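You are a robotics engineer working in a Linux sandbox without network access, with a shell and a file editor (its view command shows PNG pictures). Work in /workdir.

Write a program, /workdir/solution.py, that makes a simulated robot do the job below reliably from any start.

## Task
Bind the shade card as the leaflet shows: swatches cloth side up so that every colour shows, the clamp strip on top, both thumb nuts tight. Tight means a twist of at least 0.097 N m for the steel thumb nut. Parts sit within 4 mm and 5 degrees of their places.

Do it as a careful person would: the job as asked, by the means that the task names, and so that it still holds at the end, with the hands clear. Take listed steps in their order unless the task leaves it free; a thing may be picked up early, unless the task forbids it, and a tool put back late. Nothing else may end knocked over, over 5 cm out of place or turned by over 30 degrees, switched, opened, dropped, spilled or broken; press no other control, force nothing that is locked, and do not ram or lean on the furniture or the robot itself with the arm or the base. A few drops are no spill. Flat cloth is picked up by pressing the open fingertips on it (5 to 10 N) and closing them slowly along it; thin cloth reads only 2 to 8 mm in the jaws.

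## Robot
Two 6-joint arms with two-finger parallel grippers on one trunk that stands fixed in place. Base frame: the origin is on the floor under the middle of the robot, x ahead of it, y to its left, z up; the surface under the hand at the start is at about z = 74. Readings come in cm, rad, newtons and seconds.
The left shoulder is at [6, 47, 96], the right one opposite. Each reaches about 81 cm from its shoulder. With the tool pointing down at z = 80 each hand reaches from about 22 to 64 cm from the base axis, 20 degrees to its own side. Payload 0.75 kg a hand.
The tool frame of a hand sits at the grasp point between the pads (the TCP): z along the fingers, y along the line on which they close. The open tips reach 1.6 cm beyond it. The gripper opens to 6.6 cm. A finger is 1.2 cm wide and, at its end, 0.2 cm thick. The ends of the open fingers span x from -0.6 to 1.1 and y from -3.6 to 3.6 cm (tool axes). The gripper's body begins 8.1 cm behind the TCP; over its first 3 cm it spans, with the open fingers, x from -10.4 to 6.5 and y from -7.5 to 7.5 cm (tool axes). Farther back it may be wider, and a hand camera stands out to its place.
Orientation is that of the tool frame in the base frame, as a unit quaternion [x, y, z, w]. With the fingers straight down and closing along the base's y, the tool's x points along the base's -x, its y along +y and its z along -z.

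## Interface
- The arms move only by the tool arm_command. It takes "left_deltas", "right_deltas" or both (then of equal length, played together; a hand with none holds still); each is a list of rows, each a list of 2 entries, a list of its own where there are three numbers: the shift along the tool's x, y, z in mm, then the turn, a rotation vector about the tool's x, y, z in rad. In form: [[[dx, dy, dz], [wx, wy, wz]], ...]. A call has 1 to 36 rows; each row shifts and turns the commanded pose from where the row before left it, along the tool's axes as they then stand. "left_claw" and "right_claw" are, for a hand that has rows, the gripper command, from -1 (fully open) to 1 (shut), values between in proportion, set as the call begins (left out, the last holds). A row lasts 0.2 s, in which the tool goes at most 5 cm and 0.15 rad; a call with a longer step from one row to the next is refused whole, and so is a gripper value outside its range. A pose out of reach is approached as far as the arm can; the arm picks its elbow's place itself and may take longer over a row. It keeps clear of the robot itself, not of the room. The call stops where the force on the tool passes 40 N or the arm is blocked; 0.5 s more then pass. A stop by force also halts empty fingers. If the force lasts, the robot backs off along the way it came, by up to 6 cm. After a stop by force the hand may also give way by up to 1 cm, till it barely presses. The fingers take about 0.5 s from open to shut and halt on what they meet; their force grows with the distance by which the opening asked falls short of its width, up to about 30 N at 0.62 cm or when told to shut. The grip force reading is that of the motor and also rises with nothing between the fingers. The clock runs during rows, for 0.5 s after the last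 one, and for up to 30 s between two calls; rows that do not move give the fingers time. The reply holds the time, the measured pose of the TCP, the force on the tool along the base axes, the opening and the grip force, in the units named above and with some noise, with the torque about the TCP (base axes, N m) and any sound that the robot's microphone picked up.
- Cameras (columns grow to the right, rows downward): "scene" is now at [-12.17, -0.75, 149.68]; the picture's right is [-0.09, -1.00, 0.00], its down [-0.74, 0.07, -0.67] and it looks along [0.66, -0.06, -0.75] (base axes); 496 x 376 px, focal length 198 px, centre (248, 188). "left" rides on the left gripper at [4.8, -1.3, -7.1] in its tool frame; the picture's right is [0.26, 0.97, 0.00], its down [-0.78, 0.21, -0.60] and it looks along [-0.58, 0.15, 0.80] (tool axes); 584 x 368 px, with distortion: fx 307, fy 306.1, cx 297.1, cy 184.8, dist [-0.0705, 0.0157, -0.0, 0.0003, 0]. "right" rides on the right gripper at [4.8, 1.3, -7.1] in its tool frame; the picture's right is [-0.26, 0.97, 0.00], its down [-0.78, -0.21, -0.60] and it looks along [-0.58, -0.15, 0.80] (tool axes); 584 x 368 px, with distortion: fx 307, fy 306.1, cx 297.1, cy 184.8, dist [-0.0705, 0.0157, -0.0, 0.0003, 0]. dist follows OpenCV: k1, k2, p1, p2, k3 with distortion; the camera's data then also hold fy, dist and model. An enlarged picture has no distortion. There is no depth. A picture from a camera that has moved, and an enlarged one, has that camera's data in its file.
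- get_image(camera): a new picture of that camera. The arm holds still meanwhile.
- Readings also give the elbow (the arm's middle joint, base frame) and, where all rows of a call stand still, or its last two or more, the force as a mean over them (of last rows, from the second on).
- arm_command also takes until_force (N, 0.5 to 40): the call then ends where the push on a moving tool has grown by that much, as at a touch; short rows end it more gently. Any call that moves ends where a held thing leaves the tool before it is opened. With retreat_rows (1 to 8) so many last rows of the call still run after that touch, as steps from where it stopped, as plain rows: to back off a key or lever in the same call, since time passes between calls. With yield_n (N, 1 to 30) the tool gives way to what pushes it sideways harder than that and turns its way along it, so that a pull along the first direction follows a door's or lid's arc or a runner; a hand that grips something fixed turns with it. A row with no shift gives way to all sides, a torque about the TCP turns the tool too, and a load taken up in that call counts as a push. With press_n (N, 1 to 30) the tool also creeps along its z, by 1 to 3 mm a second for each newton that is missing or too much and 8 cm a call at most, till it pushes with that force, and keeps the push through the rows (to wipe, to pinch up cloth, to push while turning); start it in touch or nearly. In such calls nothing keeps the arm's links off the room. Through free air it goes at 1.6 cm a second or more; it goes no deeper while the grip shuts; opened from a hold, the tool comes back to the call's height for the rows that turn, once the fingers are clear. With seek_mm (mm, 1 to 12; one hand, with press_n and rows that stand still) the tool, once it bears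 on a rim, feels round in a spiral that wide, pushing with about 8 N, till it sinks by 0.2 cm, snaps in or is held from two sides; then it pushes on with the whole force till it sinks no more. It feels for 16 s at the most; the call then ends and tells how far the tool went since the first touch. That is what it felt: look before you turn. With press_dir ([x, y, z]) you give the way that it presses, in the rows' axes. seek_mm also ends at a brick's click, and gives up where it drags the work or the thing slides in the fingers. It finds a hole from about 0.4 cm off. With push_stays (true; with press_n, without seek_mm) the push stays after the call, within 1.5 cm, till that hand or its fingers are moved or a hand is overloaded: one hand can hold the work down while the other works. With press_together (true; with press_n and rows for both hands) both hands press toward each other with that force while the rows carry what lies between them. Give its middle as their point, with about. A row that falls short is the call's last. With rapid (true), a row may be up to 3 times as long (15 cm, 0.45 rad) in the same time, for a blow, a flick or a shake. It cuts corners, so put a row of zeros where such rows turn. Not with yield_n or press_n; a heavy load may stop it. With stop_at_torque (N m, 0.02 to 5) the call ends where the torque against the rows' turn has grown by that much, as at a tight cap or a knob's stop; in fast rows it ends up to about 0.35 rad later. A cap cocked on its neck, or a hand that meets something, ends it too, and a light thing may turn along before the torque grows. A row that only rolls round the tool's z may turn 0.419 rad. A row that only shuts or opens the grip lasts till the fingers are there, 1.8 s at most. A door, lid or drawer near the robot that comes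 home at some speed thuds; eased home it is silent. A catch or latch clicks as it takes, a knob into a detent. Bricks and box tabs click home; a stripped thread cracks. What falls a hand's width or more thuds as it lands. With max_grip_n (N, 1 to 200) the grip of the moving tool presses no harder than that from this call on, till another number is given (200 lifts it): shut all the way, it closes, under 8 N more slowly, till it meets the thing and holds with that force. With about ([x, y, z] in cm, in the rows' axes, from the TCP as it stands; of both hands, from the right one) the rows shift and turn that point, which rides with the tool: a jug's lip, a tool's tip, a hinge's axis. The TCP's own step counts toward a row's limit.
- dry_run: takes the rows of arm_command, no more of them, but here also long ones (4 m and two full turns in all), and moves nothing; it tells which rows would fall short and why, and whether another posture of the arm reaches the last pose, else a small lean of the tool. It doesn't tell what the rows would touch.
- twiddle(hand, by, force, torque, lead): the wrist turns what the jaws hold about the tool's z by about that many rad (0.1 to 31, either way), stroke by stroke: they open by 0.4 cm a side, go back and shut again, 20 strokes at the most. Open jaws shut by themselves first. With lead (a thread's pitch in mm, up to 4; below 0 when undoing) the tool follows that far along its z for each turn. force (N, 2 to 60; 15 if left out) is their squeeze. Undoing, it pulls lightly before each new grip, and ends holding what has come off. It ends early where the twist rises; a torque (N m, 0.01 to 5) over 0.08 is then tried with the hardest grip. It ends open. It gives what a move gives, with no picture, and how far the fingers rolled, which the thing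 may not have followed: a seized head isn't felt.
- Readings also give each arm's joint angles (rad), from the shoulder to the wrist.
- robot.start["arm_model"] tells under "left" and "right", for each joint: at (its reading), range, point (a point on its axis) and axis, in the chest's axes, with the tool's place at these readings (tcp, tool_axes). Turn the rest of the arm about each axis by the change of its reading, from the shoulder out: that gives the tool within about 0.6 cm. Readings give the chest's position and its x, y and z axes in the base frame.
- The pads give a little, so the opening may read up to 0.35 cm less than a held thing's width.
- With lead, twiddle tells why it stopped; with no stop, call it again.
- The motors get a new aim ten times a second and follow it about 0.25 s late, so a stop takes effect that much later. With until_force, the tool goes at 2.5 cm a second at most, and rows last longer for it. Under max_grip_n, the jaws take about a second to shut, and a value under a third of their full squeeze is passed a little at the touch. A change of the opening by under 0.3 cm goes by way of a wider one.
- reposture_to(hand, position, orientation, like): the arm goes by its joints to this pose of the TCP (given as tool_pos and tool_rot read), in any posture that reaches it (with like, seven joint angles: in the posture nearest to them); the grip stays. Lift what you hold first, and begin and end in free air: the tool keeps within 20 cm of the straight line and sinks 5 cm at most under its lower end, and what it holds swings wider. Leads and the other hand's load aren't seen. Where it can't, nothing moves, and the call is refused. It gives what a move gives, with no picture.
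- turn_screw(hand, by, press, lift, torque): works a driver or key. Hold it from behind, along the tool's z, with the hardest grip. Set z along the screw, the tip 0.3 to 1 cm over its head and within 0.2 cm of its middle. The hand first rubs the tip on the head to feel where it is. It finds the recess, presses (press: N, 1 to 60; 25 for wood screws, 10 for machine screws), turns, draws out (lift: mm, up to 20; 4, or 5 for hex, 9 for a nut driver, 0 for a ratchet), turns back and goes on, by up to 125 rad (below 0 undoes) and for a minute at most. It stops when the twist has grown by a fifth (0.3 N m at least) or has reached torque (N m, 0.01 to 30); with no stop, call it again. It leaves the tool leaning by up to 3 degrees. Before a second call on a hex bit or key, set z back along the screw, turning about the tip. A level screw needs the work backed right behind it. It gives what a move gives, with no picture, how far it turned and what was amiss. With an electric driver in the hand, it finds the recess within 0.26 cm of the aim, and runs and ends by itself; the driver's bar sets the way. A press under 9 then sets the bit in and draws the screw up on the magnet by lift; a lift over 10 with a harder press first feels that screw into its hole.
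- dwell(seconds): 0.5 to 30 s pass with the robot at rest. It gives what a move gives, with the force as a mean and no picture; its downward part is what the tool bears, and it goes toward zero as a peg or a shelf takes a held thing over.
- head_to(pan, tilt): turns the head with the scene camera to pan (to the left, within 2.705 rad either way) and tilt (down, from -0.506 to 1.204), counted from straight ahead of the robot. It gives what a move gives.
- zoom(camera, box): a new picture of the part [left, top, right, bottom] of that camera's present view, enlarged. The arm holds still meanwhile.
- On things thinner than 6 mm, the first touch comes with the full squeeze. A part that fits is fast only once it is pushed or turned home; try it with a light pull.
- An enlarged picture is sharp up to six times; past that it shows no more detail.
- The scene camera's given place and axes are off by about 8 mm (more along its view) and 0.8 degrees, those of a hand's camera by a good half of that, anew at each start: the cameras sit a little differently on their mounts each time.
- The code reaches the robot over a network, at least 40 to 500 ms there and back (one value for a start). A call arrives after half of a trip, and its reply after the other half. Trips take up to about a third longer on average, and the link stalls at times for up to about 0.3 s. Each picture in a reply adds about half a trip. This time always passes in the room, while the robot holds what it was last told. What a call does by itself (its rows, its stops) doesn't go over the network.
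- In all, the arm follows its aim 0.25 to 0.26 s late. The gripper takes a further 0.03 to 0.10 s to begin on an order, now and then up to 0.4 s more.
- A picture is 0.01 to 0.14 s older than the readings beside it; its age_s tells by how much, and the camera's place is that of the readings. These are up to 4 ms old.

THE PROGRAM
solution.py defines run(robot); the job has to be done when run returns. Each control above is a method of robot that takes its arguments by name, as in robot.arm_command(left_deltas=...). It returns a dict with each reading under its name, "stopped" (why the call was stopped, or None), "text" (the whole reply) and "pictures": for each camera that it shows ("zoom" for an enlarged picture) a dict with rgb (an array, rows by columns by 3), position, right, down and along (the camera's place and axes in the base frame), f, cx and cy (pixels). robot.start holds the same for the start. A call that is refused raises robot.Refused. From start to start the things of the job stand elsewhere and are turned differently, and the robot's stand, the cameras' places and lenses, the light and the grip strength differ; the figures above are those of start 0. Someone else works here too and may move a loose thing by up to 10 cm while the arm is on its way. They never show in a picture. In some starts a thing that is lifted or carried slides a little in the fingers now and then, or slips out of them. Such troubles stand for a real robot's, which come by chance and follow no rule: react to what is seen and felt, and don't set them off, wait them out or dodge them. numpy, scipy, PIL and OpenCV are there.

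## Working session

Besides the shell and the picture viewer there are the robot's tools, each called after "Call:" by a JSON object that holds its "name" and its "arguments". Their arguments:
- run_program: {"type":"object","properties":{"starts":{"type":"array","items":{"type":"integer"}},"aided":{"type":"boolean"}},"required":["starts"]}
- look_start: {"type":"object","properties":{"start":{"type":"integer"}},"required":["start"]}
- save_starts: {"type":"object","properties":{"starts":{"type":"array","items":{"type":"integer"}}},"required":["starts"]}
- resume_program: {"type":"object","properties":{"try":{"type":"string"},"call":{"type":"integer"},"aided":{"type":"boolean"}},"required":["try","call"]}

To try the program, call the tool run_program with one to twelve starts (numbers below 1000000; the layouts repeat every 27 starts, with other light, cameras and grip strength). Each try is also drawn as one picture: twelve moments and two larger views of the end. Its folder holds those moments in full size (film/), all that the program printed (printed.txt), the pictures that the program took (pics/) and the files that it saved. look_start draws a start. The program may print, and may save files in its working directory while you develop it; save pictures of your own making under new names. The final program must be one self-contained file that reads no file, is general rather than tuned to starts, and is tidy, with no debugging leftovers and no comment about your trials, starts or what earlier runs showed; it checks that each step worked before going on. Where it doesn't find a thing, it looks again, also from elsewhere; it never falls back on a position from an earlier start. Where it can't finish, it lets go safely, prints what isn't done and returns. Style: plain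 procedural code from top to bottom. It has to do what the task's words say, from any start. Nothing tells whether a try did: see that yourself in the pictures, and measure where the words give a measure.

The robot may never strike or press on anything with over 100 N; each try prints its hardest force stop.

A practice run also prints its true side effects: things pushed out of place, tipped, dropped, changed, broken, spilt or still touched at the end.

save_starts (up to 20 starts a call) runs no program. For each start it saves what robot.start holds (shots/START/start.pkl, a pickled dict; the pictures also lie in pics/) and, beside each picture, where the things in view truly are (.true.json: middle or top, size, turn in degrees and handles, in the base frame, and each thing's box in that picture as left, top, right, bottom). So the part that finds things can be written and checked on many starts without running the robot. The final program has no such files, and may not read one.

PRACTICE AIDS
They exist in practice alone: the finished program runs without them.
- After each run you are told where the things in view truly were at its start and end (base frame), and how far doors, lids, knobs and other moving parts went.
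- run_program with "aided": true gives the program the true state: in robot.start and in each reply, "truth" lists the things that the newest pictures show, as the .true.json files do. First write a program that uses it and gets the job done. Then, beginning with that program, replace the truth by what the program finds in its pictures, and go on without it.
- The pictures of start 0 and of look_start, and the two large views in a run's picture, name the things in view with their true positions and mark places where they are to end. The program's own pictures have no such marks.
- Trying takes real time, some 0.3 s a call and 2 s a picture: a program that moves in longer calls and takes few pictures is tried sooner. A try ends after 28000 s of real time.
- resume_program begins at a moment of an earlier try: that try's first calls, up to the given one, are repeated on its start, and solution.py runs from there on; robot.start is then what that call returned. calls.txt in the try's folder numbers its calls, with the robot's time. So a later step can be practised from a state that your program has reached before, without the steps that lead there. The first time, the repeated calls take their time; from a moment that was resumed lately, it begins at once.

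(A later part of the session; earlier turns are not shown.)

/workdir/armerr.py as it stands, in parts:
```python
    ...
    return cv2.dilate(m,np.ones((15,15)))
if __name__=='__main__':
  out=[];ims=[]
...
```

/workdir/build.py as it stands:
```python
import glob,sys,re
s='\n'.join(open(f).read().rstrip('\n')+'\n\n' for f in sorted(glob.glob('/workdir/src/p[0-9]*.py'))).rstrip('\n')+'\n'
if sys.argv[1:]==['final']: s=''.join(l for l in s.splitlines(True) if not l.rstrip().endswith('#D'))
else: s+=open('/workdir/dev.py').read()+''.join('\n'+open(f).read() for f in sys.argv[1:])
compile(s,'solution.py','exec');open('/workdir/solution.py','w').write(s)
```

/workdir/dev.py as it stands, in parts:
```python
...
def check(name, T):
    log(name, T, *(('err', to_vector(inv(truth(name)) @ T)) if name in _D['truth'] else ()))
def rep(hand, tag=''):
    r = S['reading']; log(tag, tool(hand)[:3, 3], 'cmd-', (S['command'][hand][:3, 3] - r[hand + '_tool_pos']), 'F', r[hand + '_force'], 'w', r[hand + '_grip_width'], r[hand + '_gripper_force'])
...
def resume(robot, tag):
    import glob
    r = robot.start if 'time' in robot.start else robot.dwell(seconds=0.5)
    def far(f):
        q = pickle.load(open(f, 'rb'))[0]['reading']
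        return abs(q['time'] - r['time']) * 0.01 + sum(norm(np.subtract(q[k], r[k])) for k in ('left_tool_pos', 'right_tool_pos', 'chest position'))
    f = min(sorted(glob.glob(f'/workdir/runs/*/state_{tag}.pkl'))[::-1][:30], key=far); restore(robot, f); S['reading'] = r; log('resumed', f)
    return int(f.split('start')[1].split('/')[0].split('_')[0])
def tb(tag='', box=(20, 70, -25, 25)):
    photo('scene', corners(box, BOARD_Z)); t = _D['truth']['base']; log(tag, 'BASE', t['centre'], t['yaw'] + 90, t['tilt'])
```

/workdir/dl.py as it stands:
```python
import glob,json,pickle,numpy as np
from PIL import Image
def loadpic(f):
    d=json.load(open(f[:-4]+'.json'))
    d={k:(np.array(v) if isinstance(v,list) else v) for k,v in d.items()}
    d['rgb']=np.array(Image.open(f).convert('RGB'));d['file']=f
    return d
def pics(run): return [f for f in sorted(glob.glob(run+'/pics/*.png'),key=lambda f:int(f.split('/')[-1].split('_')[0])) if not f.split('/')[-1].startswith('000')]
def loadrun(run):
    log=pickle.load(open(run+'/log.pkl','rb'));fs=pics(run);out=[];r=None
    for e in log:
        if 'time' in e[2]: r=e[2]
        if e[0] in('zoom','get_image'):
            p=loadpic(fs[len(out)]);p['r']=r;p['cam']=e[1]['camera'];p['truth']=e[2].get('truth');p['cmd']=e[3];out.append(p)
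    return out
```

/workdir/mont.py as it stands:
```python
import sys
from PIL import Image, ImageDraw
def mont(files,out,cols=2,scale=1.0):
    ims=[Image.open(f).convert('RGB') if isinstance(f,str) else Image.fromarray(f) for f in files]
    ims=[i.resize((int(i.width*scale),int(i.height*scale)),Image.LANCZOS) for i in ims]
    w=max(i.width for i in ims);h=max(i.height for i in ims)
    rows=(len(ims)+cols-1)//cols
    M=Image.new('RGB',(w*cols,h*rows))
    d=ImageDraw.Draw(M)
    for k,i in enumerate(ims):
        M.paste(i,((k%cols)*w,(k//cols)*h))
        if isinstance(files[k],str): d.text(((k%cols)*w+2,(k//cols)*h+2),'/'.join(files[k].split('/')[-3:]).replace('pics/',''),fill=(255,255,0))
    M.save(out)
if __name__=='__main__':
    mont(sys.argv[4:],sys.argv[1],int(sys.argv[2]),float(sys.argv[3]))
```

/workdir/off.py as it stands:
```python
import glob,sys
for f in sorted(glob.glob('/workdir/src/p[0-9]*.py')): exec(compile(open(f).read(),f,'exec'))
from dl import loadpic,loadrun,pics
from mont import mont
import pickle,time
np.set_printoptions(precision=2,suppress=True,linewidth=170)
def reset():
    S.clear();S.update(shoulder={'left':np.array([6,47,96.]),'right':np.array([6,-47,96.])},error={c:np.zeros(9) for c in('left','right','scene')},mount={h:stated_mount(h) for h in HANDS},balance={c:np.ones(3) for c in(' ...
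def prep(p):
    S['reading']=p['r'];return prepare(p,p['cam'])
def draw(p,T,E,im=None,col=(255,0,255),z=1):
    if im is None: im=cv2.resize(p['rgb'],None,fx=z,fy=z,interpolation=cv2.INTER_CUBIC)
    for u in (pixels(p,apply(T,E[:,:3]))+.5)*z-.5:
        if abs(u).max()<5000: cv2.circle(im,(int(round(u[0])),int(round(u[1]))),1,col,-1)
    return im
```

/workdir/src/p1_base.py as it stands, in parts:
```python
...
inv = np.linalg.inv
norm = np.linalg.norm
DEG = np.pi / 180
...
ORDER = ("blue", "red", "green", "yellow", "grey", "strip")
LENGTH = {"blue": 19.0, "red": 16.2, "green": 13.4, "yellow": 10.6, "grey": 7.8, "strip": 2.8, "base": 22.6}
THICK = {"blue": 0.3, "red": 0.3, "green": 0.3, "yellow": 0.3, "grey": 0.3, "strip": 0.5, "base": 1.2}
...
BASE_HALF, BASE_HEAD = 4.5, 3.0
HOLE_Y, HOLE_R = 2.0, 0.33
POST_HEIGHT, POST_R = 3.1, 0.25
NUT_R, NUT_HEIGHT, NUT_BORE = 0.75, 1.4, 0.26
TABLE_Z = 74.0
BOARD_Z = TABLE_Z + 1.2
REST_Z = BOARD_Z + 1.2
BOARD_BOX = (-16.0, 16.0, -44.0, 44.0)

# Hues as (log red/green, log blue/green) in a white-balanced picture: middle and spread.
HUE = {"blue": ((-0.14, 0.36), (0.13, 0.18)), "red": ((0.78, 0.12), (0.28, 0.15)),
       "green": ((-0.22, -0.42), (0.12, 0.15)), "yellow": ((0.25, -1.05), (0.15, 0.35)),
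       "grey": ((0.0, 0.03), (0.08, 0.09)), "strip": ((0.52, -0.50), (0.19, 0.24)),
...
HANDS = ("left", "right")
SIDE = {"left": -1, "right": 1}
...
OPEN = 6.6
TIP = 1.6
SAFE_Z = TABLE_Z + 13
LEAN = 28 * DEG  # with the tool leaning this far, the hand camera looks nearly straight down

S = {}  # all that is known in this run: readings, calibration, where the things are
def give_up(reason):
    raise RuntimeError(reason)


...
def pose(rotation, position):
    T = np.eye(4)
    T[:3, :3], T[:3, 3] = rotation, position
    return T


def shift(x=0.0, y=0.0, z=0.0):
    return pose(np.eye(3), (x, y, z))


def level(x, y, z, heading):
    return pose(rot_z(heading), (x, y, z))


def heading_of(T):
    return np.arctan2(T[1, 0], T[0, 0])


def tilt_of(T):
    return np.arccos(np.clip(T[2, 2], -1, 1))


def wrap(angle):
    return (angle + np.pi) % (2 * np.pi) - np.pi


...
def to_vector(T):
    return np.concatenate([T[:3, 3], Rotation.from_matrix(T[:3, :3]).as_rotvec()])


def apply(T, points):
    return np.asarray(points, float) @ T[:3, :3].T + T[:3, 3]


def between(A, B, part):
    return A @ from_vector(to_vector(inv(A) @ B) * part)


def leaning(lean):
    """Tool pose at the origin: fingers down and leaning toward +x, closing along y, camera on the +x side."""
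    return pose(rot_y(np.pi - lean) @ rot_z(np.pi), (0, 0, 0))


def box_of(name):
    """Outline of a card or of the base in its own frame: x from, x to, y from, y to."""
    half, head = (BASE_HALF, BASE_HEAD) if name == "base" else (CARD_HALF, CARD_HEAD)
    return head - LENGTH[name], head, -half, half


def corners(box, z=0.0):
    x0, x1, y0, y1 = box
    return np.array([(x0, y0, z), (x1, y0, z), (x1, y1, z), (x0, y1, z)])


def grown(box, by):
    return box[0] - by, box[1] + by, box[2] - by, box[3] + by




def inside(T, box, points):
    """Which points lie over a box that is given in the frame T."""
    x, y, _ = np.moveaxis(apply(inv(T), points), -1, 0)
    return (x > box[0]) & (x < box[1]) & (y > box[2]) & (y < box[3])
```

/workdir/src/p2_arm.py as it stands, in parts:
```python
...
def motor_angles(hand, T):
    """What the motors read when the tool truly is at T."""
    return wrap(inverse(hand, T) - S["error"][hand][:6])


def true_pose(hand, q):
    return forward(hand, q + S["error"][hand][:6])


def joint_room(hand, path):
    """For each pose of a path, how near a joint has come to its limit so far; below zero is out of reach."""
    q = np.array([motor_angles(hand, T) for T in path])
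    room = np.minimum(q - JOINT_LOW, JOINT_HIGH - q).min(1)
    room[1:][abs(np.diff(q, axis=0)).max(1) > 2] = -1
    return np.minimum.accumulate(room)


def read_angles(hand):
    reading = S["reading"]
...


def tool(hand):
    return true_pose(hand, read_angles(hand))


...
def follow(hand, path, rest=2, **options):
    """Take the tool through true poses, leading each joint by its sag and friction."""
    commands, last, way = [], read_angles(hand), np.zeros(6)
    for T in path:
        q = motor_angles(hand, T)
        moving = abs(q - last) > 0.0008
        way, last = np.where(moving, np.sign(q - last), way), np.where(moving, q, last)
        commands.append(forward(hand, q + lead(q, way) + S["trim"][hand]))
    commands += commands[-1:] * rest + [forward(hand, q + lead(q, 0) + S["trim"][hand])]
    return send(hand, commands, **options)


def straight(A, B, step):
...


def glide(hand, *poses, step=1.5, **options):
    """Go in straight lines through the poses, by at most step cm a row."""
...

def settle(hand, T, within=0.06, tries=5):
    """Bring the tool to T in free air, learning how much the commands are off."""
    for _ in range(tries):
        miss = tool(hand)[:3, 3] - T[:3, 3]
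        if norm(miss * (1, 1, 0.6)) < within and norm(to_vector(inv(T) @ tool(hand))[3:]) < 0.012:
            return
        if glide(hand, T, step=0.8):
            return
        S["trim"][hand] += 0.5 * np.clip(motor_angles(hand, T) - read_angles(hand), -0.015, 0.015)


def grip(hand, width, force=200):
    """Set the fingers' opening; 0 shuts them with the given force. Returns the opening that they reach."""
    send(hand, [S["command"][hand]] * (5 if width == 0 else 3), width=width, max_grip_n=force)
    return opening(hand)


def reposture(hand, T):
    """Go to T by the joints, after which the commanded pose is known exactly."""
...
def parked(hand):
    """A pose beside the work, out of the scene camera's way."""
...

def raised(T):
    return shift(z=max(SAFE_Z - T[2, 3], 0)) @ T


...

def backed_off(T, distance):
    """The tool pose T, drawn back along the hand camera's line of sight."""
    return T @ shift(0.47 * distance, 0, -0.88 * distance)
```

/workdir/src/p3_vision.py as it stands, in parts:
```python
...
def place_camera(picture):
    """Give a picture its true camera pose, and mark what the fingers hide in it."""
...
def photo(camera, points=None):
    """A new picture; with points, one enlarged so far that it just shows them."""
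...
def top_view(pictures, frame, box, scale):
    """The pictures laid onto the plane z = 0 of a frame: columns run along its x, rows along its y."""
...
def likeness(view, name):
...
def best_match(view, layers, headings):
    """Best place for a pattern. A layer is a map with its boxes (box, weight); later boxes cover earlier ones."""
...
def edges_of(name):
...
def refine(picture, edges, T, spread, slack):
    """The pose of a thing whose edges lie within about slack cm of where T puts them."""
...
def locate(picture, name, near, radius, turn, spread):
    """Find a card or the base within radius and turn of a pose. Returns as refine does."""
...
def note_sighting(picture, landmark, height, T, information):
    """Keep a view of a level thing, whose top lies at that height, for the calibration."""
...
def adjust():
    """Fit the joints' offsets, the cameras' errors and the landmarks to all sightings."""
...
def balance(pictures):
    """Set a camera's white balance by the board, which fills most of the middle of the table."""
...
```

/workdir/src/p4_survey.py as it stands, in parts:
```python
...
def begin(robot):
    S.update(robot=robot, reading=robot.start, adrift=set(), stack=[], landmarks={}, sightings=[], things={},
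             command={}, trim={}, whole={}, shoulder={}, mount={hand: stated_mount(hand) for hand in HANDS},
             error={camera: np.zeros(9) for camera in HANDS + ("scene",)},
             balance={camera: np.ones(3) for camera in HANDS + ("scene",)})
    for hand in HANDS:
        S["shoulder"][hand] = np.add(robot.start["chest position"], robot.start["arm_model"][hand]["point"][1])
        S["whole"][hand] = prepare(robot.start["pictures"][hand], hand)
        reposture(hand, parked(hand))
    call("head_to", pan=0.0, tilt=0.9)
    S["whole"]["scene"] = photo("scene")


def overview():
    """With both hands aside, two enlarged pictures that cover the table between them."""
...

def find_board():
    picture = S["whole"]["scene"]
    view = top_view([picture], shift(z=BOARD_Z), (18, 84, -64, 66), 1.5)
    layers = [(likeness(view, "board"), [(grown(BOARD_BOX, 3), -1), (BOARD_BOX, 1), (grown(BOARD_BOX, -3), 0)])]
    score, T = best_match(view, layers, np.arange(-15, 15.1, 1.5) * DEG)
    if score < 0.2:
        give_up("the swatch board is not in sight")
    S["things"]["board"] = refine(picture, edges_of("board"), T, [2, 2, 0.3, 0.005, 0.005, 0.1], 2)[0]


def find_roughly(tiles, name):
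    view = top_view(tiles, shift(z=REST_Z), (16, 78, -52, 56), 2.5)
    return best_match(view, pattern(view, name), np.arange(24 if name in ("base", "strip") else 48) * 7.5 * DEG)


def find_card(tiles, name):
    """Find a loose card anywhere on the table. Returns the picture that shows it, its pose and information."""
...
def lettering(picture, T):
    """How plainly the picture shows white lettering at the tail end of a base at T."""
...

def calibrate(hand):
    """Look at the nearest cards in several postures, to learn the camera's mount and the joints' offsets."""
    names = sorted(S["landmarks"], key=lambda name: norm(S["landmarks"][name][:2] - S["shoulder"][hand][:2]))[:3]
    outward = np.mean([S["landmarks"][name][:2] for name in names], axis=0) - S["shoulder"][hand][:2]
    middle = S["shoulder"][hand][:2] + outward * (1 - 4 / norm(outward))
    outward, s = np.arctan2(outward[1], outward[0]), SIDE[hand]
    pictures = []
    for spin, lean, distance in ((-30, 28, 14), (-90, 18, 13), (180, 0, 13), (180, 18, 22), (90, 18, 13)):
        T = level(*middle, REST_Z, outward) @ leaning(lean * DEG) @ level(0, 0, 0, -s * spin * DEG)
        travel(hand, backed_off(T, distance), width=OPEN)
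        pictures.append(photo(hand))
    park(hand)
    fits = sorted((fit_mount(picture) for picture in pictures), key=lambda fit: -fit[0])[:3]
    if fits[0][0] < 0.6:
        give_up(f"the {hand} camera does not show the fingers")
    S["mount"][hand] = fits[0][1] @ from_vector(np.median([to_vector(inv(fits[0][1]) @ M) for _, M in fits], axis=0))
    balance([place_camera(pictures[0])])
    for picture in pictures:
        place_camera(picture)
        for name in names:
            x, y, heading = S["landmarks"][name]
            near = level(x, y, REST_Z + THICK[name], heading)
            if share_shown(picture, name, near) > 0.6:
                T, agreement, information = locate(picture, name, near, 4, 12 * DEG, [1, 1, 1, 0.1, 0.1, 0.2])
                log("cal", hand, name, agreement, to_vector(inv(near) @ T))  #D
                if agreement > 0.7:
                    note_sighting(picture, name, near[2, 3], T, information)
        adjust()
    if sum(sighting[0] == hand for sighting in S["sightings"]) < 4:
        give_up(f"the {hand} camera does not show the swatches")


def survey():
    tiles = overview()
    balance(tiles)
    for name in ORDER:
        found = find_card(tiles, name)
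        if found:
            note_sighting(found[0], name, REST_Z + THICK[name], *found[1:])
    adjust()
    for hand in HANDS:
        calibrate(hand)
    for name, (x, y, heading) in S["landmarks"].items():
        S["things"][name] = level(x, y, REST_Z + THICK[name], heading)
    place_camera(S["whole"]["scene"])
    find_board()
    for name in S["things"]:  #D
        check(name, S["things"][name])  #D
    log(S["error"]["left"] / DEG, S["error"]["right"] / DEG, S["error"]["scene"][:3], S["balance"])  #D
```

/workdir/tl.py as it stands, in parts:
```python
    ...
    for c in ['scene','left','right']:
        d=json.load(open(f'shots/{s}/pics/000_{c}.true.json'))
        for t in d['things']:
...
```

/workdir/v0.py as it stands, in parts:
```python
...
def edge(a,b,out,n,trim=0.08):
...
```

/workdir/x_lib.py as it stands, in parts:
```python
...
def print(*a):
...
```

```bash
cd /workdir
python - <<'E'
p='/workdir/src/p2_arm.py';s=open(p).read()
a=s.index('def settle');b=s.index('def grip(')
s=s[:a]+'''def settle(hand, T, within=0.08, tries=4):
    """Bring the tool to T in free air, learning how much the commands are off."""
    for _ in range(tries):
        if norm((tool(hand)[:3, 3] - T[:3, 3]) * (1, 1, 0.5)) < within or glide(hand, T, step=0.8):
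            return
        S["trim"][hand] += 0.3 * np.clip(motor_angles(hand, T) - read_angles(hand), -0.01, 0.01)


'''+s[b:]
s=s.replace('moving = abs(q - last) > 0.0008','moving = abs(q - last) > (0.0007, 0.001, 0.0012, 0.002, 0.002, 0.003)')
s=s[:s.index('def raised')]
s+='''def backed_off(T, distance):
    """The tool pose T, drawn back along the hand camera's line of sight."""
    return T @ shift(0.47 * distance, 0, -0.88 * distance)


# ---------------------------------------------------------------- keeping clear

def ground(points):
    return np.where(inside(S["things"]["board"], BOARD_BOX, points), BOARD_Z, TABLE_Z)


def obstacles(ignore=None):
    """What stands on the table, as frames with a box whose top lies at the frame's origin."""
    boxes = [(shift(z=PLATFORM_Z), (-50, PLATFORM_X, -70, 70))]
    for name, T in S["things"].items():
        if name == "board":
            boxes += [(T, BOARD_BOX)] + [(T @ shift(*peg), square(POST_R)) for peg in PEGS]
        elif name == "base":
            boxes += [(T, box_of(name))] + [(post_top(T, side), square(POST_R)) for side in (-1, 1) if name != ignore]
        elif name in NUTS and name != ignore:
            boxes.append((shift(*T[:2, 3], T[2, 3] + NUT_R), square(NUT_R)))
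        elif name != ignore:
            boxes.append((T, box_of(name)))
    return boxes + S["rests"]


def skyline(points, margin, ignore=None):
    """The height of the highest thing within margin of each point."""
    cell = np.clip(points[..., :2] - ROOM[::2], 0, np.subtract(S["clutter"].shape[::-1], 1)).round().astype(int)
    height = np.where(S["clutter"][cell[..., 1], cell[..., 0]], CLUTTER_Z, TABLE_Z)
    for T, box in obstacles(ignore):
        under = points * (1, 1, 0) + (0, 0, T[2, 3])
        height = np.maximum(height, T[2, 3] * inside(T, grown(box, margin), under))
    return height


def hand_points(width):
    """Points on the fingers, at that opening, and points on the gripper's body, in the tool's frame."""
    fingers = [(x, side * (width / 2 + out), TIP - up) for up in (0, 0.5, 1, 1.6, 2.4, 3.5, 5, 7)
               for x in (-0.2 - 0.36 * up, 0.3, 0.82 + 0.2 * up) for out in (0, 0.2 + 0.45 * up) for side in (-1, 1)]
    body = [(x, y, -8.1) for x in (-10.4, -6, -2, 2, 6.5) for y in (-7.5, -3.7, 0, 3.7, 7.5)]
    return np.array(fingers), np.array(body + [(0, -10, -12), (0, 10, -12)])


def tightness(T, width, ignore):
    """0 where the hand has plenty of room at T, up to 1 where it barely fits; far more where it does not fit."""
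    fingers, body = (apply(T, points) for points in hand_points(width))
    if (body[:, 2] - skyline(body, 1.5)).min() < 0.8:
        return 100
    return sum(cost * np.clip((skyline(fingers, margin, ignore) - fingers[:, 2]).max() / 0.2, 0, 1)
               for margin, cost in ((0.9, 0.15), (0.6, 0.25), (0.3, 0.6), (0.05, 3)))


def choose(options, width, ignore):
    """The best of some options (cost, hand, tool pose, ...) that the arm can reach and that has room, or None."""
    best = (20, None)
    for option in sorted(options, key=lambda option: option[0]):
        cost, hand, T = option[:3]
        if cost >= best[0]:
            break
        room = joint_room(hand, [shift(z=6) @ T, backed_off(T, 5), T])[-1]
        if room > 0:
            best = min(best, (cost + max(0.12 - room, 0) + tightness(T, width, ignore), option), key=lambda b: b[0])
    return best[1]


def travel(hand, T, load=(), **options):
    """Go to T by the joints, as low as leaves 3 cm under the hand and under the points of its load."""
    points = np.vstack([*hand_points(OPEN), np.reshape(load, (-1, 3))])

    def clear_height(poses):
        placed = np.array([apply(P, points) for P in poses])
        return (skyline(placed, 2) - placed[..., 2] + np.array(poses)[:, 2, 3:]).max() + 3

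    def raised(P, height):
        return shift(z=max(height - P[2, 3], 0)) @ P

    if hand in S["adrift"]:
        glide(hand, raised(tool(hand), clear_height([tool(hand)]) + 2), rest=0)
        reposture(hand, tool(hand))
    first, last = read_angles(hand), motor_angles(hand, T)
    count = int((abs(last - first) / (0.05, 0.05, 0.07, 0.11, 0.11, 0.12)).max()) + 2
    across = [true_pose(hand, q) for q in np.linspace(first, last, count)]
    height = clear_height(across)
    across = [raised(P, height) for P in across]
    return follow(hand, straight(tool(hand), across[0], 1.5) + across + straight(across[-1], T, 1.5), **options)


def park(hand):
    if norm(tool(hand)[:3, 3] - parked(hand)[:3, 3]) > 6:
        travel(hand, parked(hand), rest=0)


def use(hand):
    """Make way for one hand by parking the other."""
    park("left" if hand == "right" else "right")


def outward(hand, point):
    return np.arctan2(*(point[:2] - S["shoulder"][hand][:2])[::-1])


def nearest_hand(point):
    return min(HANDS, key=lambda hand: norm(point[:2] - S["shoulder"][hand][:2]))


def hover(hand, point, distance):
    """Bring the hand camera over a point, or as near to that as the arm reaches."""
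    use(hand)
    spin = level(0, 0, 0, -SIDE[hand] * np.sign(read_angles(hand)[5]) * 30 * DEG)
    for back in range(0, 30, 2):
        for lean in (28, 36, 20, 10, 0):
            T = level(*point, outward(hand, point)) @ shift(-back) @ leaning(lean * DEG) @ spin @ shift(z=-TIP)
            if joint_room(hand, [backed_off(T, distance)])[0] > 0.08:
                return travel(hand, backed_off(T, distance), width=OPEN)
    return "out of reach"

'''
open(p,'w').write(s)
p='/workdir/src/p1_base.py';s=open(p).read()
s=s.replace('SAFE_Z = TABLE_Z + 13\n','PLATFORM_X, PLATFORM_Z = 16.4, 83.0\n')
s=s.replace('BOARD_BOX = (-16.0, 16.0, -44.0, 44.0)\n','''BOARD_BOX = (-16.0, 16.0, -44.0, 44.0)
PEGS = ((-5, -36, 1.4), (-11, -36, 1.4))  # the tops of the board's two pegs, in its frame
ROOM = (18, 90, -60, 60)  # the part of the table that is looked over
CLUTTER_Z = TABLE_Z + 8  # the height allowed for things that do not belong to the job
''').replace('LENGTH = {','NUTS = ("first nut", "second nut")\nLENGTH = {')
s=s.replace('def grown(','''def square(half):
    return -half, half, -half, half


def grown(''')
s=s.rstrip('\n')+'''


def middle_of(name, T):
    return apply(T, corners(box_of(name))).mean(0)


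def post_top(base, side):
    return base @ shift(0, side * HOLE_Y, POST_HEIGHT)

'''
open(p,'w').write(s)
p='/workdir/src/p4_survey.py';s=open(p).read()
s=s.replace('''things={},
''','''things={},
             rests=[], clutter=np.zeros((ROOM[3] - ROOM[2], ROOM[1] - ROOM[0]), bool),
''')
s=s.replace('''    outward = np.mean([S["landmarks"][name][:2] for name in names], axis=0) - S["shoulder"][hand][:2]
    middle = S["shoulder"][hand][:2] + outward * (1 - 4 / norm(outward))
    outward, s = np.arctan2(outward[1], outward[0]), SIDE[hand]
''','''    middle = np.mean([S["landmarks"][name][:2] for name in names], axis=0)
''').replace('''        T = level(*middle, REST_Z, outward) @ leaning(lean * DEG) @ level(0, 0, 0, -s * spin * DEG)
        travel(hand, backed_off(T, distance), width=OPEN)''','''        T = level(*middle, REST_Z, outward(hand, middle)) @ shift(-4) @ leaning(lean * DEG)
        travel(hand, backed_off(T @ level(0, 0, 0, -SIDE[hand] * spin * DEG), distance), width=OPEN)''')
s=s.replace('''    names = sorted(S["landmarks"], key=lambda name: norm(S["landmarks"][name][:2] - S["shoulder"][hand][:2]))[:3]
''','''    names = [name for name in ORDER if name in S["landmarks"]]
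    names = sorted(names, key=lambda name: norm(S["landmarks"][name][:2] - S["shoulder"][hand][:2]))[:3]
''')
s=s.replace('''            x, y, heading = S["landmarks"][name]
            near = level(x, y, REST_Z + THICK[name], heading)
''','''            near = landmark(name)
''')
s=s.replace('''        give_up(f"the {hand} camera does not show the swatches")
''','''        give_up(f"the {hand} camera does not show the swatches")
    for picture in pictures:
        sight_board(place_camera(picture), landmark("board"))
    adjust()
''')
a=s.index('def find_board');b=s.index('def find_roughly')
s=s[:a]+'''def landmark(name):
    x, y, heading = S["landmarks"][name]
    return level(x, y, BOARD_Z if name == "board" else REST_Z + THICK[name], heading)


def sight_board(picture, near):
    T, agreement, information = refine(picture, edges_of("board"), near, [1, 1, 1, 0.02, 0.02, 0.05], 1.3)
    log("board", picture["camera"], agreement, to_vector(inv(near) @ T))  #D
    if agreement > 0.6:
        note_sighting(picture, "board", BOARD_Z, T, information)


def find_board():
    picture = S["whole"]["scene"]
    view = top_view([picture], shift(z=BOARD_Z), ROOM, 1.5)
    layers = [(likeness(view, "board"), [(grown(BOARD_BOX, 3), -1), (BOARD_BOX, 1), (grown(BOARD_BOX, -3), 0)])]
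    sight_board(picture, best_match(view, layers, np.arange(-15, 15.1, 1.5) * DEG)[1])
    if "board" not in S["landmarks"]:
        give_up("the swatch board is not in sight")


def find_clutter():
    """Mark where larger things stand beside or behind the board."""
    view = top_view([place_camera(S["whole"]["scene"])], shift(z=TABLE_Z), ROOM, 1)
    bare = sum(likeness(view, kind) for kind in ("wood", "mat")) > 0.3
    bare |= inside(S["things"]["board"], (-60, *grown(BOARD_BOX, 1.5)[1:]), np.dstack([view["x"], view["y"], view["y"]]))
    taken = cv2.morphologyEx((~bare).astype(np.uint8), cv2.MORPH_OPEN, np.ones((3, 3)))
    S["clutter"] = cv2.morphologyEx(taken, cv2.MORPH_CLOSE, np.ones((9, 9))) > 0


'''+s[b:]
s=s.replace('''def calibrate(hand):''','''def head_first(picture, T):
    """The base's pose T or that pose turned end for end, whichever has the lettering at its tail."""
    turned = T @ level(2 * BASE_HEAD - LENGTH["base"], 0, 0, np.pi)
    return turned if lettering(picture, turned) > max(lettering(picture, T), 1.3) else T


def find_base():
    """Find the base anywhere on the table, with the scene camera."""
    score, near = find_roughly(overview(), "base")
    picture = photo("scene", apply(near, corners(grown(box_of("base"), 4))))
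    near[2, 3] = ground(middle_of("base", near)) + THICK["base"]
    T, agreement, _ = locate(picture, "base", near, 3, 9 * DEG, [1, 1, 0.3, 0.05, 0.05, 0.2])
    log("find_base", score, agreement, lettering(picture, T))  #D
    if score < 0.4 or agreement < 0.3:
        give_up("the base is not in sight")
    S["things"]["base"] = head_first(picture, T)
    check("base", S["things"]["base"])  #D


def see_base(hand):
    """Find the base exactly, from straight above. Returns its pose."""
    for _ in range(3):
        near = S["things"]["base"]
        hover(hand, middle_of("base", near), 15)
        picture = photo(hand)
        T, agreement, _ = locate(picture, "base", near, 5, 24 * DEG, [1, 1, 1, 0.1, 0.1, 0.2])
        log("see_base", hand, agreement, lettering(picture, T))  #D
        check("base", T)  #D
        if agreement > 0.65:
            S["things"]["base"] = T
            return T
        find_base()
    give_up("the hand camera does not show the base")


def calibrate(hand):''')
s=s[:s.index('def survey')]+'''def survey():
    tiles = overview()
    balance(tiles)
    find_board()
    for name in ORDER:
        found = find_card(tiles, name)
        if found:
            note_sighting(found[0], name, REST_Z + THICK[name], *found[1:])
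    adjust()
    for tile in tiles:
        sight_board(place_camera(tile), landmark("board"))
    for hand in HANDS:
        calibrate(hand)
    S["things"] = {name: landmark(name) for name in S["landmarks"]}
    S["rests"] = [(S["things"][name] @ shift(z=-THICK[name]), grown(box_of(name), -0.7))
                  for name in ORDER if name in S["things"]]
    find_clutter()
    for name in S["things"]:  #D
        check(name, S["things"][name])  #D
    log(S["error"]["left"] / DEG, S["error"]["right"] / DEG, S["error"]["scene"][:3])  #D
    find_base()

'''
open(p,'w').write(s)
E
cat > src/p6_tow.py <<'E'
# ---------------------------------------------------------------- bringing the base within reach

def card_grasp(name, lean=LEAN, depth=0.25):
    """The tool's pose in a card's frame: beside its holes, the middle of the fingertips that deep under it."""
    return shift(z=-THICK[name] - depth) @ leaning(lean) @ shift(-0.3, 0, -TIP)


def workable(base, spare=0.0):
    """Whether the base lies flat before the board, with both hands able to lay cards on and one to turn the nuts."""
    outline = apply(base, corners(box_of("base")))
    if outline[:, 0].min() < PLATFORM_X + 4 or inside(S["things"]["board"], grown(BOARD_BOX, 0.5), outline).any():
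        return False
    rooms = [joint_room(hand, [base @ shift(x, 0, z) @ card_grasp("red", 24 * DEG)
                               for x, z in ((-4, 6), (0, 6), (0, 1))])[-1] for hand in HANDS]
    rooms += [joint_room("right", [over_post("right", base, side, 4)])[0] for side in (-1, 1)]
    return tilt_of(base) < 3 * DEG and min(rooms) > spare and base[0, 3] > PLATFORM_X + 9.5


def over_post(hand, base, side, height):
    """The upright tool with its fingertips that high over a post, and its roll joint in the middle of its range."""
    top = post_top(base, side)[:3, 3]
    return level(*top, outward(hand, top) + np.pi) @ shift(z=height + TIP) @ leaning(0)


def trailer_path(start, stops, ways, heading):
    """Rows of x, y and heading of a trailer's axle that turns on the spot and runs straight from stop to stop."""
    knots = [start]
    for stop, way in zip(stops, ways):
        x, y, h = knots[-1]
        h += wrap(np.arctan2(way * (stop[1] - y), way * (stop[0] - x)) - h)
        knots += [(x, y, h), (*stop, h)]
    knots = np.array(knots + [(*stop, h + wrap(heading - h))])
    length = np.concatenate([[0], np.cumsum(norm(np.diff(knots, axis=0) * (1, 1, 20), axis=1) + 1e-6)])
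    along = np.linspace(0, length[-1], int(length[-1]) + 2)
    return np.column_stack([np.interp(along, length, knot) for knot in knots.T])


def gaps(path, axle, points):
    """For each row of a trailer path, the distance of each point from the base."""
    offset = points[None, :, :2] - path[:, None, :2]
    c, s = np.cos(path[:, 2:]), np.sin(path[:, 2:])
    local = apply(axle, np.dstack([c * offset[..., 0] + s * offset[..., 1], c * offset[..., 1] - s * offset[..., 0],
                                   0 * offset[..., 0]]))
    tail, head, _, half = box_of("base")
    return np.maximum.reduce([tail - local[..., 0], local[..., 0] - head, abs(local[..., 1]) - half])


def tow_route(base, side):
    """Poses of the base from where it is to a workable place, when it is led by one post and trails on its tail.

    The route keeps off the cards, off the nuts where it can, and never climbs back onto the board.
    """
    tail = box_of("base")[0]
    axle = level(tail, 0, 0, np.arctan2(side * HOLE_Y, -tail))
    start, board = base @ axle, S["things"]["board"]
    cards = np.vstack([apply(T, edges_of(name)[::2, :3]) for name, T in S["things"].items() if name in ORDER]
                      + [apply(T, corners(box_of(name))) for name, T in S["things"].items() if name in ORDER]
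                      + [apply(T, corners(box)) for T, box in S["rests"]])
    nuts = np.reshape([T[:3, 3] for name, T in S["things"].items() if name in NUTS], (-1, 3))
    outline = apply(inv(axle), corners(box_of("base")))
    x = min(28.5, apply(board, (BOARD_BOX[0], 0, 0))[0] - 7)
    goals = [level(x, y, TABLE_Z + THICK["base"], np.sign(y) * 92 * DEG) for y in (-10, -7, 4, 5)]
    along = [apply(start, (run, 0, 0))[:2] for run in np.arange(-27.5, 28, 2.5) + 0.01]
    paths = [trailer_path((*start[:2, 3], heading_of(start)), (via, goal[:2, 3]), ways, heading_of(goal))
             for goal in [goal @ axle for goal in goals if workable(goal, 0.08)]
             for via in along + [(x, y) for x in range(22, 50, 4) for y in range(-18, 23, 4)]
             for ways in ((1, 1), (1, -1), (-1, 1), (-1, -1))]
    best = (np.inf, None)
    for path in sorted(paths, key=len):
        if len(path) > best[0]:
            break
        c, s = np.cos(path[:, 2:]), np.sin(path[:, 2:])
        x, y = path[:, :1] + c * outline[:, 0] - s * outline[:, 1], path[:, 1:2] + s * outline[:, 0] + c * outline[:, 1]
        over = apply(inv(board), np.dstack([x, y, 0 * x]))[..., 0] - BOARD_BOX[0] + 1
        cost = len(path) + 3 * (over.clip(0) * (np.minimum.accumulate(over) < 0)).sum()
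        cost += 2 * ((PLATFORM_X + 3.5 - x).clip(0) ** 2).sum()
        if cost < best[0]:
            cost += 2 * ((2 - gaps(path, axle, cards).min(1)).clip(0) ** 2).sum()
            cost += 15 * (gaps(path, axle, nuts).min(0) < NUT_R + 2).sum()
            best = min(best, (cost, path), key=lambda b: b[0])
    if best[1] is None:
        give_up("there is no place where both hands reach the base")
    route = [level(x, y, 0, heading) @ inv(axle) for x, y, heading in best[1]]
    heights = [ground(apply(T, [(2, -4, 0), (2, 4, 0), (-8, 0, 0)])).max() + THICK["base"] + 0.3 for T in route]
    heights = np.convolve(np.pad(heights, (3, 0), "edge"), np.ones(4) / 4, "valid")
    log("route", side, best[0], len(route), route[-1])  #D
    return [between(pose(T[:3, :3] @ route[0][:3, :3].T @ base[:3, :3], T[:3, 3] - route[0][:3, 3] + base[:3, 3]),
                    shift(z=z) @ T, min(i / 12, 1)) for i, (T, z) in enumerate(zip(route, heights))]


def choose_tow(routes, hands):
    """The hand, its grasp of a post and the stretch of a route that it can lead the base along."""
    options = []
    for side, route in routes.items():
        route = route[:26]
        for heading in np.arange(0, 360, 20) * DEG:
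            for lean in np.array([-48, -35, -18, 0, 18, 32, 42]) * DEG:
                grasp = level(0, side * HOLE_Y, 1.8, heading) @ leaning(lean) @ shift(-0.2, 0, -0.5)
                for hand in hands:
                    if joint_room(hand, [route[0] @ grasp])[0] > 0:
                        count = 3 * (joint_room(hand, [T @ grasp for T in route[2::3]] or [route[0] @ grasp]) > 0.05).sum()
                        count += 2 * (count + 2 >= len(route))
                        if count:
                            options.append((abs(lean) + 0.2 * max(len(route) - count, 0), hand, route[0] @ grasp,
                                            grasp, route[:count]))
    return choose(options, 3, "base")


def tow(hand, T, grasp, route):
    if travel(hand, T @ shift(z=-3.5), width=3) or glide(hand, T, step=0.8):
        return
    if 0.1 < grip(hand, 0) < 1:
        path = [P for A, B in zip(route, route[1:]) for P in straight(A @ grasp, B @ grasp, 0.7)]
        follow(hand, path)
        S["things"]["base"] = tool(hand) @ inv(grasp)
    rep(hand, "towed")  #D
    grip(hand, 3)
    glide(hand, shift(z=2) @ tool(hand) @ shift(z=-2), rest=0)


def bring_base_near():
    """The upright hand does not reach over the board, so the base is led onto the table before it."""
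    for _ in range(14):
        base, hand = S["things"]["base"], "right"
        if not workable(base):
            routes = {side: tow_route(base, side) for side in (-1, 1)}
            clear_nuts_off([T for route in routes.values() for T in route])
            option = choose_tow(routes, HANDS)
            hand = option[1] if option else nearest_hand(base[:3, 3])
        base = see_base(hand)
        if workable(base):
            return
        option = choose_tow({side: tow_route(base, side) for side in (-1, 1)}, [hand])
        if option:
            log("tow", *option[:3], len(option[4]), option[4][-1])  #D
            tow(*option[1:])
    give_up("the base cannot be brought within reach")

E
cat > t2.py <<'E'
from off import *
import json
def log(*a): pass
SW={'blue':(55,-22),'red':(55,17.5),'green':(53,37.5),'yellow':(52,-11.5),'grey':(51,27.5),'strip':(59,-33)}
def layout(s):
    reset();th={}
    for c in ['scene','left','right']:
        for t in json.load(open(f'shots/{s}/pics/000_{c}.true.json'))['things']: th[(t['name'],tuple(t['centre']))]=t
    S.update(things={},rests=[],clutter=np.zeros((120,72),bool));S['clutter'][:17,18:56]=1;k=0
    for t in th.values():
        n=t['name'].split()[-1];h=(t.get('yaw',0)+90)*DEG
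        if n=='board':
            B=S['things']['board']=level(*t['centre'],h)
            for m in SW:S['things'][m]=B@shift(SW[m][0]-55+LENGTH[m]/2-1.4,SW[m][1]-3,1.2+THICK[m])
        if n=='base':S['things']['base']=level(*t['centre'][:2],76.4,h)@shift(8.3)
        if n=='nut':S['things'][NUTS[k]]=shift(*t['centre']);k+=1
if __name__=='__main__':
  ims=[]
  for s in range(27):
    layout(s);t0=time.time();im=np.full((260,300,3),255,np.uint8)
    px=lambda P:np.c_[150-P[:,1]*4,300-P[:,0]*4].round().astype(np.int32)
    for T,b in obstacles():cv2.polylines(im,[px(apply(T,corners(b)))],True,(0,0,0),1)
    o=f'{s}:'
    for it in range(8):
        B=S['things']['base']
        if workable(B):break
        op=choose_tow({side:tow_route(B,side) for side in(-1,1)},HANDS)
        if op is None:o+=' NONE';break
        o+=f' {op[1]} c{op[0]:.1f} n{len(op[4])}'
        for T in op[4][::4]+op[4][-1:]:cv2.polylines(im,[px(apply(T,corners(box_of('base'))))],True,[(255,0,0),(0,160,0),(0,0,255)][it%3],1)
        cv2.polylines(im,[px(np.array([T[:3,3] for T in op[4]]))],False,(255,0,255),2)
        S['things']['base']=op[4][-1]
    cv2.putText(im,str(s),(5,20),0,.7,(0,0,0));ims.append(im);print(o,B[:2,3],round(heading_of(B)/DEG),f't{time.time()-t0:.1f}')
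  mont([ims[i] for i in(0,2,3,4,5,6,8,9,10,12,13,16,18,19,20,23,24,25)],'m.png',6,0.85)
E
python t2.py
```

```text
Traceback (most recent call last):
  File "/workdir/t2.py", line 27, in <module>
    op=choose_tow({side:tow_route(B,side) for side in(-1,1)},HANDS)
                        ~~~~~~~~~^^^^^^^^
  File "/workdir/src/p6_tow.py", line 86, in tow_route
    log("route", side, best[0], len(route), route[-1])  #D
    ^^^
NameError: name 'log' is not defined
```

```bash
cd /workdir && cat >> off.py <<'E'
VERB=[0]
def log(*a):
    if VERB[0]: print(*[f'{x:.2f}' if isinstance(x,(float,np.floating)) else (f'{x[:3,3]} h{heading_of(x)/DEG:.0f} t{tilt_of(x)/DEG:.0f}' if getattr(x,'shape',0)==(4,4) else x) for x in a])
def check(*a): log(*a)
E
python t2.py
```

```text
0: NONE [63.3  3. ] 0 t0.1
1: NONE [63.3  3. ] 0 t0.1
2: NONE [65.64  1.81] 7 t0.2
3: left c4.2 n9 NONE [70.29 11.59] 33 t0.3
4: left c0.0 n26 left c0.0 n26 right c0.0 n26 right c0.0 n26 right c0.0 n26 right c0.0 n26 right c0.0 n14 [ 28.5 -10. ] -92 t1.7
5: right c0.6 n26 right c0.0 n15 [ 28.5 -10. ] -92 t0.3
6: left c0.0 n26 left c0.0 n26 right c0.3 n26 right c0.0 n26 right c0.0 n11 [27.92 -7.  ] -92 t1.8
7: right c0.0 n26 right c0.0 n26 right c0.0 n26 right c0.0 n26 right c0.0 n8 [ 28.5 -10. ] -92 t1.2
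8: right c1.6 n21 right c2.8 n15 right c2.8 n15 right c4.8 n6 NONE [ 76.03 -25.06] -74 t2.4
9: right c0.0 n26 right c0.0 n17 [ 28.5 -10. ] -92 t0.4
10: right c0.0 n26 right c0.0 n26 right c0.0 n26 right c0.0 n23 [ 28.5 -10. ] -92 t0.9
11: left c0.6 n26 left c0.3 n26 right c0.3 n24 [ 28.5 -10. ] -92 t0.6
12: right c0.0 n26 right c0.0 n26 right c0.0 n26 right c0.0 n26 [ 30.34 -15.71] -86 t1.0
13: left c0.0 n26 left c0.0 n26 left c0.0 n26 left c0.0 n26 left c0.0 n26 left c0.0 n26 left c0.0 n24 [28.5 -7. ] -92 t2.0
14: left c0.6 n26 right c0.0 n26 [27.75 -7.22] -94 t0.4
15: NONE [63.3  3. ] 0 t0.1
16: left c0.6 n26 right c0.0 n19 [28.5 -7. ] -92 t0.3
17: right c0.0 n26 right c0.0 n26 right c0.0 n26 right c0.0 n26 right c0.0 n26 [ 30.18 -10.25] -87 t1.2
18: right c0.6 n26 right c4.1 n9 right c2.2 n18 right c5.4 n3 right c5.4 n3 NONE [ 78.49 -31.46] -73 t2.1
19: right c0.0 n26 right c0.0 n26 right c0.0 n13 [ 28.5 -10. ] -92 t0.5
20: right c0.3 n26 right c0.0 n26 right c0.0 n10 [28.5 -7. ] -92 t0.7
21: NONE [63.3  3. ] 0 t0.1
22: NONE [63.3  3. ] 0 t0.1
23: left c0.0 n26 right c0.0 n26 right c0.0 n26 right c0.0 n26 right c0.0 n26 [30.44 -9.97] -86 t1.3
24: left c0.6 n26 left c4.0 n9 left c5.4 n3 NONE [74.27 19.54] 96 t2.9
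25: left c0.6 n26 right c0.0 n15 [28.5 -7. ] -92 t0.3
26: left c0.3 n26 left c0.3 n26 right c0.0 n26 right c0.0 n16 [28.5 -7. ] -92 t0.9
```

```bash
cd /workdir && cat > t3.py <<'E'
from t2 import *
layout(0);B=S['things']['base']
for lean in(-48,-35,32,42):
    T=B@level(0,2,1.8,(-40+180*(lean<0))*DEG)@leaning(lean*DEG)@shift(-.2,0,-.5)
    print(lean,motor_angles('left',T),joint_room('left',[shift(z=6)@T,backed_off(T,5),T]),tightness(T,3,'base'))
r=tow_route(B,1);print([(T[:2,3].round().tolist(),round(heading_of(T)/DEG)) for T in r[::6]])
for x in(27,28.5,30):
  for hd in(-100,-92,-84,84,92,100):
    print(x,hd,[y for y in range(-20,20) if workable(level(x,y,75.2,hd*DEG))],[y for y in range(-20,20) if workable(level(x,y,75.2,hd*DEG),.08)])
E
python t3.py
```

```text
-48 [ 0.61  1.06  0.97  0.22  0.28 -0.27] [ 0.16 -0.09 -0.09] 0.0
-35 [ 0.62  1.2   0.57  0.07  0.76 -0.11] [ 0.08  0.08 -0.  ] 0.0
32 [0.62 1.25 0.46 0.05 0.87 3.04] [-0.03 -0.03 -0.05] 0.0
42 [0.62 1.09 0.86 0.12 0.46 2.97] [0.02 0.02 0.02] 100
[([63.0, 3.0], 0), ([68.0, 3.0], -3), ([67.0, -3.0], -20), ([62.0, -3.0], -23), ([56.0, -1.0], -23), ([51.0, 1.0], -23), ([46.0, -0.0], -29), ([43.0, -5.0], -47), ([38.0, -8.0], -64), ([32.0, -10.0], -81)]
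27 -100 [-16, -15, -14, -13, -12, -11, -10, -9, -8, -7, -6, -5] [-15, -14, -13, -12, -11, -10, -9, -8, -7, -6]
27 -92 [-17, -16, -15, -14, -13, -12, -11, -10, -9, -8, -7, -6, -5, -4] [-16, -15, -14, -13, -12, -11, -10, -9, -8, -7, -6, -5]
27 -84 [-18, -17, -16, -15, -14, -13, -12, -11, -10, -9, -8, -7, -6, -5, -4] [-16, -15, -14, -13, -12, -11, -10, -9, -8, -7, -6, -5, -4]
27 84 [4, 5, 6, 7, 8] [4, 5, 6, 7, 8]
27 92 [4, 5, 6, 7, 8] [5, 6, 7]
27 100 [5, 6, 7] [6, 7]
28.5 -100 [-16, -15, -14, -13, -12, -11, -10, -9, -8, -7, -6] [-15, -14, -13, -12, -11, -10, -9, -8, -7, -6]
28.5 -92 [-16, -15, -14, -13, -12, -11, -10, -9, -8, -7, -6, -5] [-15, -14, -13, -12, -11, -10, -9, -8, -7, -6]
28.5 -84 [-17, -16, -15, -14, -13, -12, -11, -10, -9, -8, -7, -6, -5, -4] [-16, -15, -14, -13, -12, -11, -10, -9, -8, -7, -6, -5]
28.5 84 [4, 5, 6, 7] [5, 6, 7]
28.5 92 [5, 6, 7] [6, 7]
28.5 100 [6, 7] [6]
30 -100 [-15, -14, -13, -12, -11, -10, -9, -8, -7, -6] [-14, -13, -12, -11, -10, -9, -8, -7]
30 -92 [-16, -15, -14, -13, -12, -11, -10, -9, -8, -7, -6] [-15, -14, -13, -12, -11, -10, -9, -8, -7, -6]
30 -84 [-16, -15, -14, -13, -12, -11, -10, -9, -8, -7, -6, -5] [-15, -14, -13, -12, -11, -10, -9, -8, -7, -6]
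30 84 [5, 6, 7] [6]
30 92 [6] [6]
30 100 [6] []
```

View /workdir/m.png

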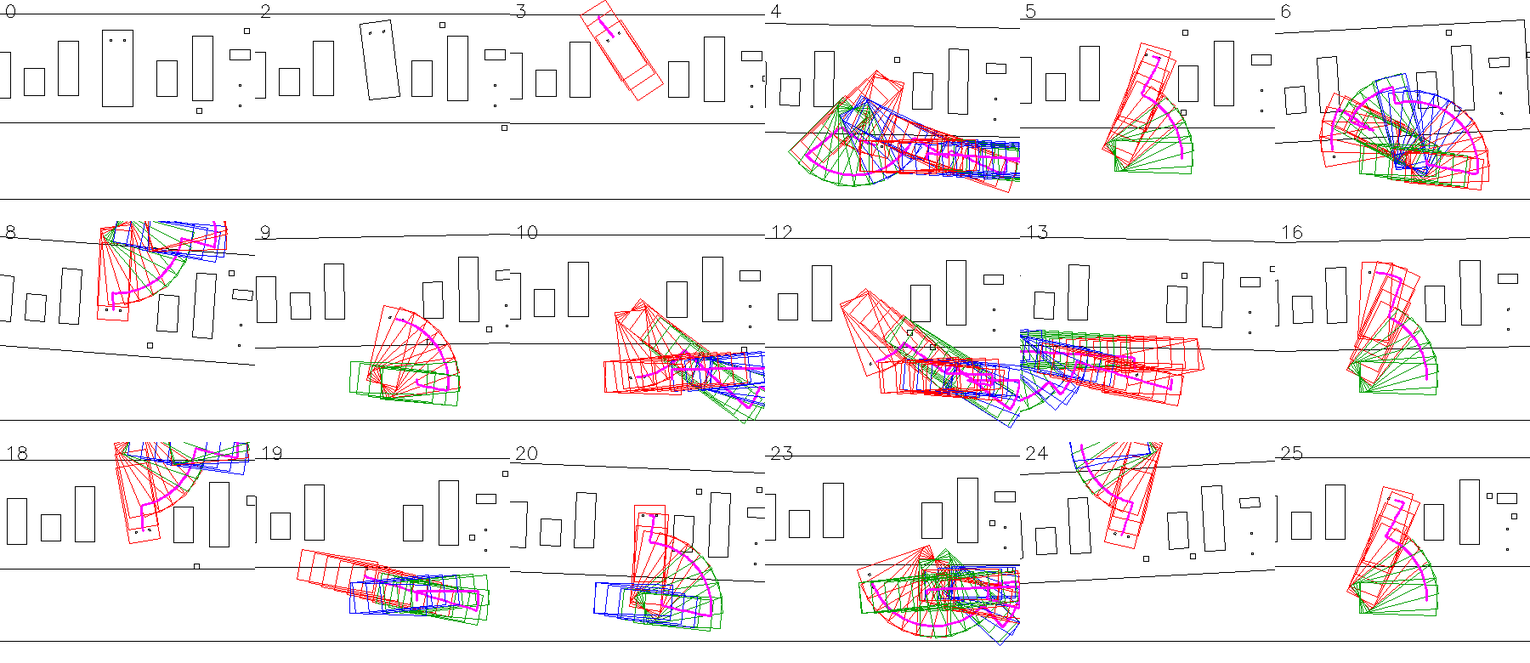

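```bash
cd /workdir && cat > f4.py <<'E'
def main(robot):
    s=resume(robot,'cal');S['rests']=[];S['clutter']=np.zeros((120,72),bool);S['things']['board'][2,3]=BOARD_Z
    find_base()
    if s==17:
        h='left';B=see_base(h);G=shift(z=0.5)@leaning(0)@shift(-.1,0,-TIP)
        travel(h,shift(z=4)@B@G);glide(h,B@G,step=.7);settle(h,B@G);log(grip(h,0));photo(h)
        c=middle_of('base',B);M=shift(*-c)@B
        for x,y,a,z in((0,0,20,.2),(-4,0,30,.2),(-8,0,50,-.3),(-12,-2,70,-.9),(-16,-4,84,-1)):
            T=shift(*c)@level(x,y,z,a*DEG)@M
            if glide(h,T@G,step=.5):break
            rep(h,(x,y,a));photo(h);tb()
        grip(h,OPEN);glide(h,shift(z=6)@tool(h));tb()
    if s==21:
        h='left';B=see_base(h);G=level(0,2,1.8,140*DEG)@leaning(-40*DEG)@shift(-.2,0,-.5)
        travel(h,B@G@shift(z=-3.5),width=3);photo(h);glide(h,B@G,step=.7);log(grip(h,0));photo(h)
        for x,y,a in((-4,0,0),(-8,0,0),(-8,3,0),(-8,3,-15)):
            T=level(*B[:3,3],a*DEG)@shift(*-B[:3,3])@B
            if glide(h,shift(x,y,.2)@T@G,step=.5):break
            rep(h,(x,y,a));photo(h);tb()
        grip(h,3);glide(h,shift(z=6)@tool(h));tb()
E
python build.py f4.py
```

```text
(no output)
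```

Call:
{"name": "resume_program", "arguments": {"try": "010_start17", "call": 32, "aided": true}}

```text
start 17: the program ran to its end; ended at 122 s after 31 calls; force stops 0; side effects: none; picture: runs/015_start17/film.png
truly, at the start (base frame, cm): shade card base middle [44.7, 2.5, 77.3], turned 96.0 degrees; blue swatch middle [51.5, -21.2, 76.6], turned -91.0 degrees; red swatch middle [52.0, 18.3, 76.6], turned -91.0 degrees; green swatch middle [50.3, 38.3, 76.6], turned -91.0 degrees; yellow swatch middle [48.7, -10.6, 76.6], turned -91.0 degrees; grey swatch middle [48.2, 28.4, 76.6], turned -91.0 degrees; clamp strip middle [55.4, -32.2, 76.6], turned -91.0 degrees; steel thumb nut middle [49.1, -38.1, 75.9], turned -29.0 degrees; steel thumb nut middle [57.8, -10.1, 75.9], turned 20.0 degrees; pink face towel middle [44.4, -52.6, 76.3], its own corners [[52.6, -52.9, 75.7], [50.3, -60.5, 74.7], [46.9, -62.7, 75.8], [36.8, -45.1, 81.9]], 38% lying open; swatch board middle [51.9, 3.8, 75.2], turned -91.0 degrees; towel basket middle [54.5, -53.6, 77.0], turned -90.0 degrees
truly, at the end (base frame, cm): shade card base middle [44.7, 2.5, 77.3], turned 96.0 degrees; blue swatch middle [51.5, -21.2, 76.6], turned -91.0 degrees; red swatch middle [52.0, 18.3, 76.6], turned -91.0 degrees; green swatch middle [50.3, 38.3, 76.6], turned -91.0 degrees; yellow swatch middle [48.7, -10.6, 76.6], turned -91.0 degrees; grey swatch middle [48.2, 28.4, 76.6], turned -91.0 degrees; clamp strip middle [55.4, -32.2, 76.6], turned -91.0 degrees; steel thumb nut middle [57.8, -10.1, 75.9], turned 20.0 degrees; swatch board middle [51.9, 3.8, 75.2], turned -91.0 degrees; pink face towel middle [44.4, -52.6, 76.3], its own corners [[52.6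, -52.9, 75.7], [50.3, -60.5, 74.7], [46.9, -62.7, 75.8], [36.8, -45.1, 81.9]], 38% lying open; towel basket middle [54.5, -53.6, 77.0], turned -90.0 degrees; green face towel middle [63.2, -53.9, 76.9], its own corners [[57.7, -46.1, 75.7], [62.2, -53.4, 74.7], [71.9, -62.7, 79.5], [63.5, -44.5, 76.9]], 29% lying open
```

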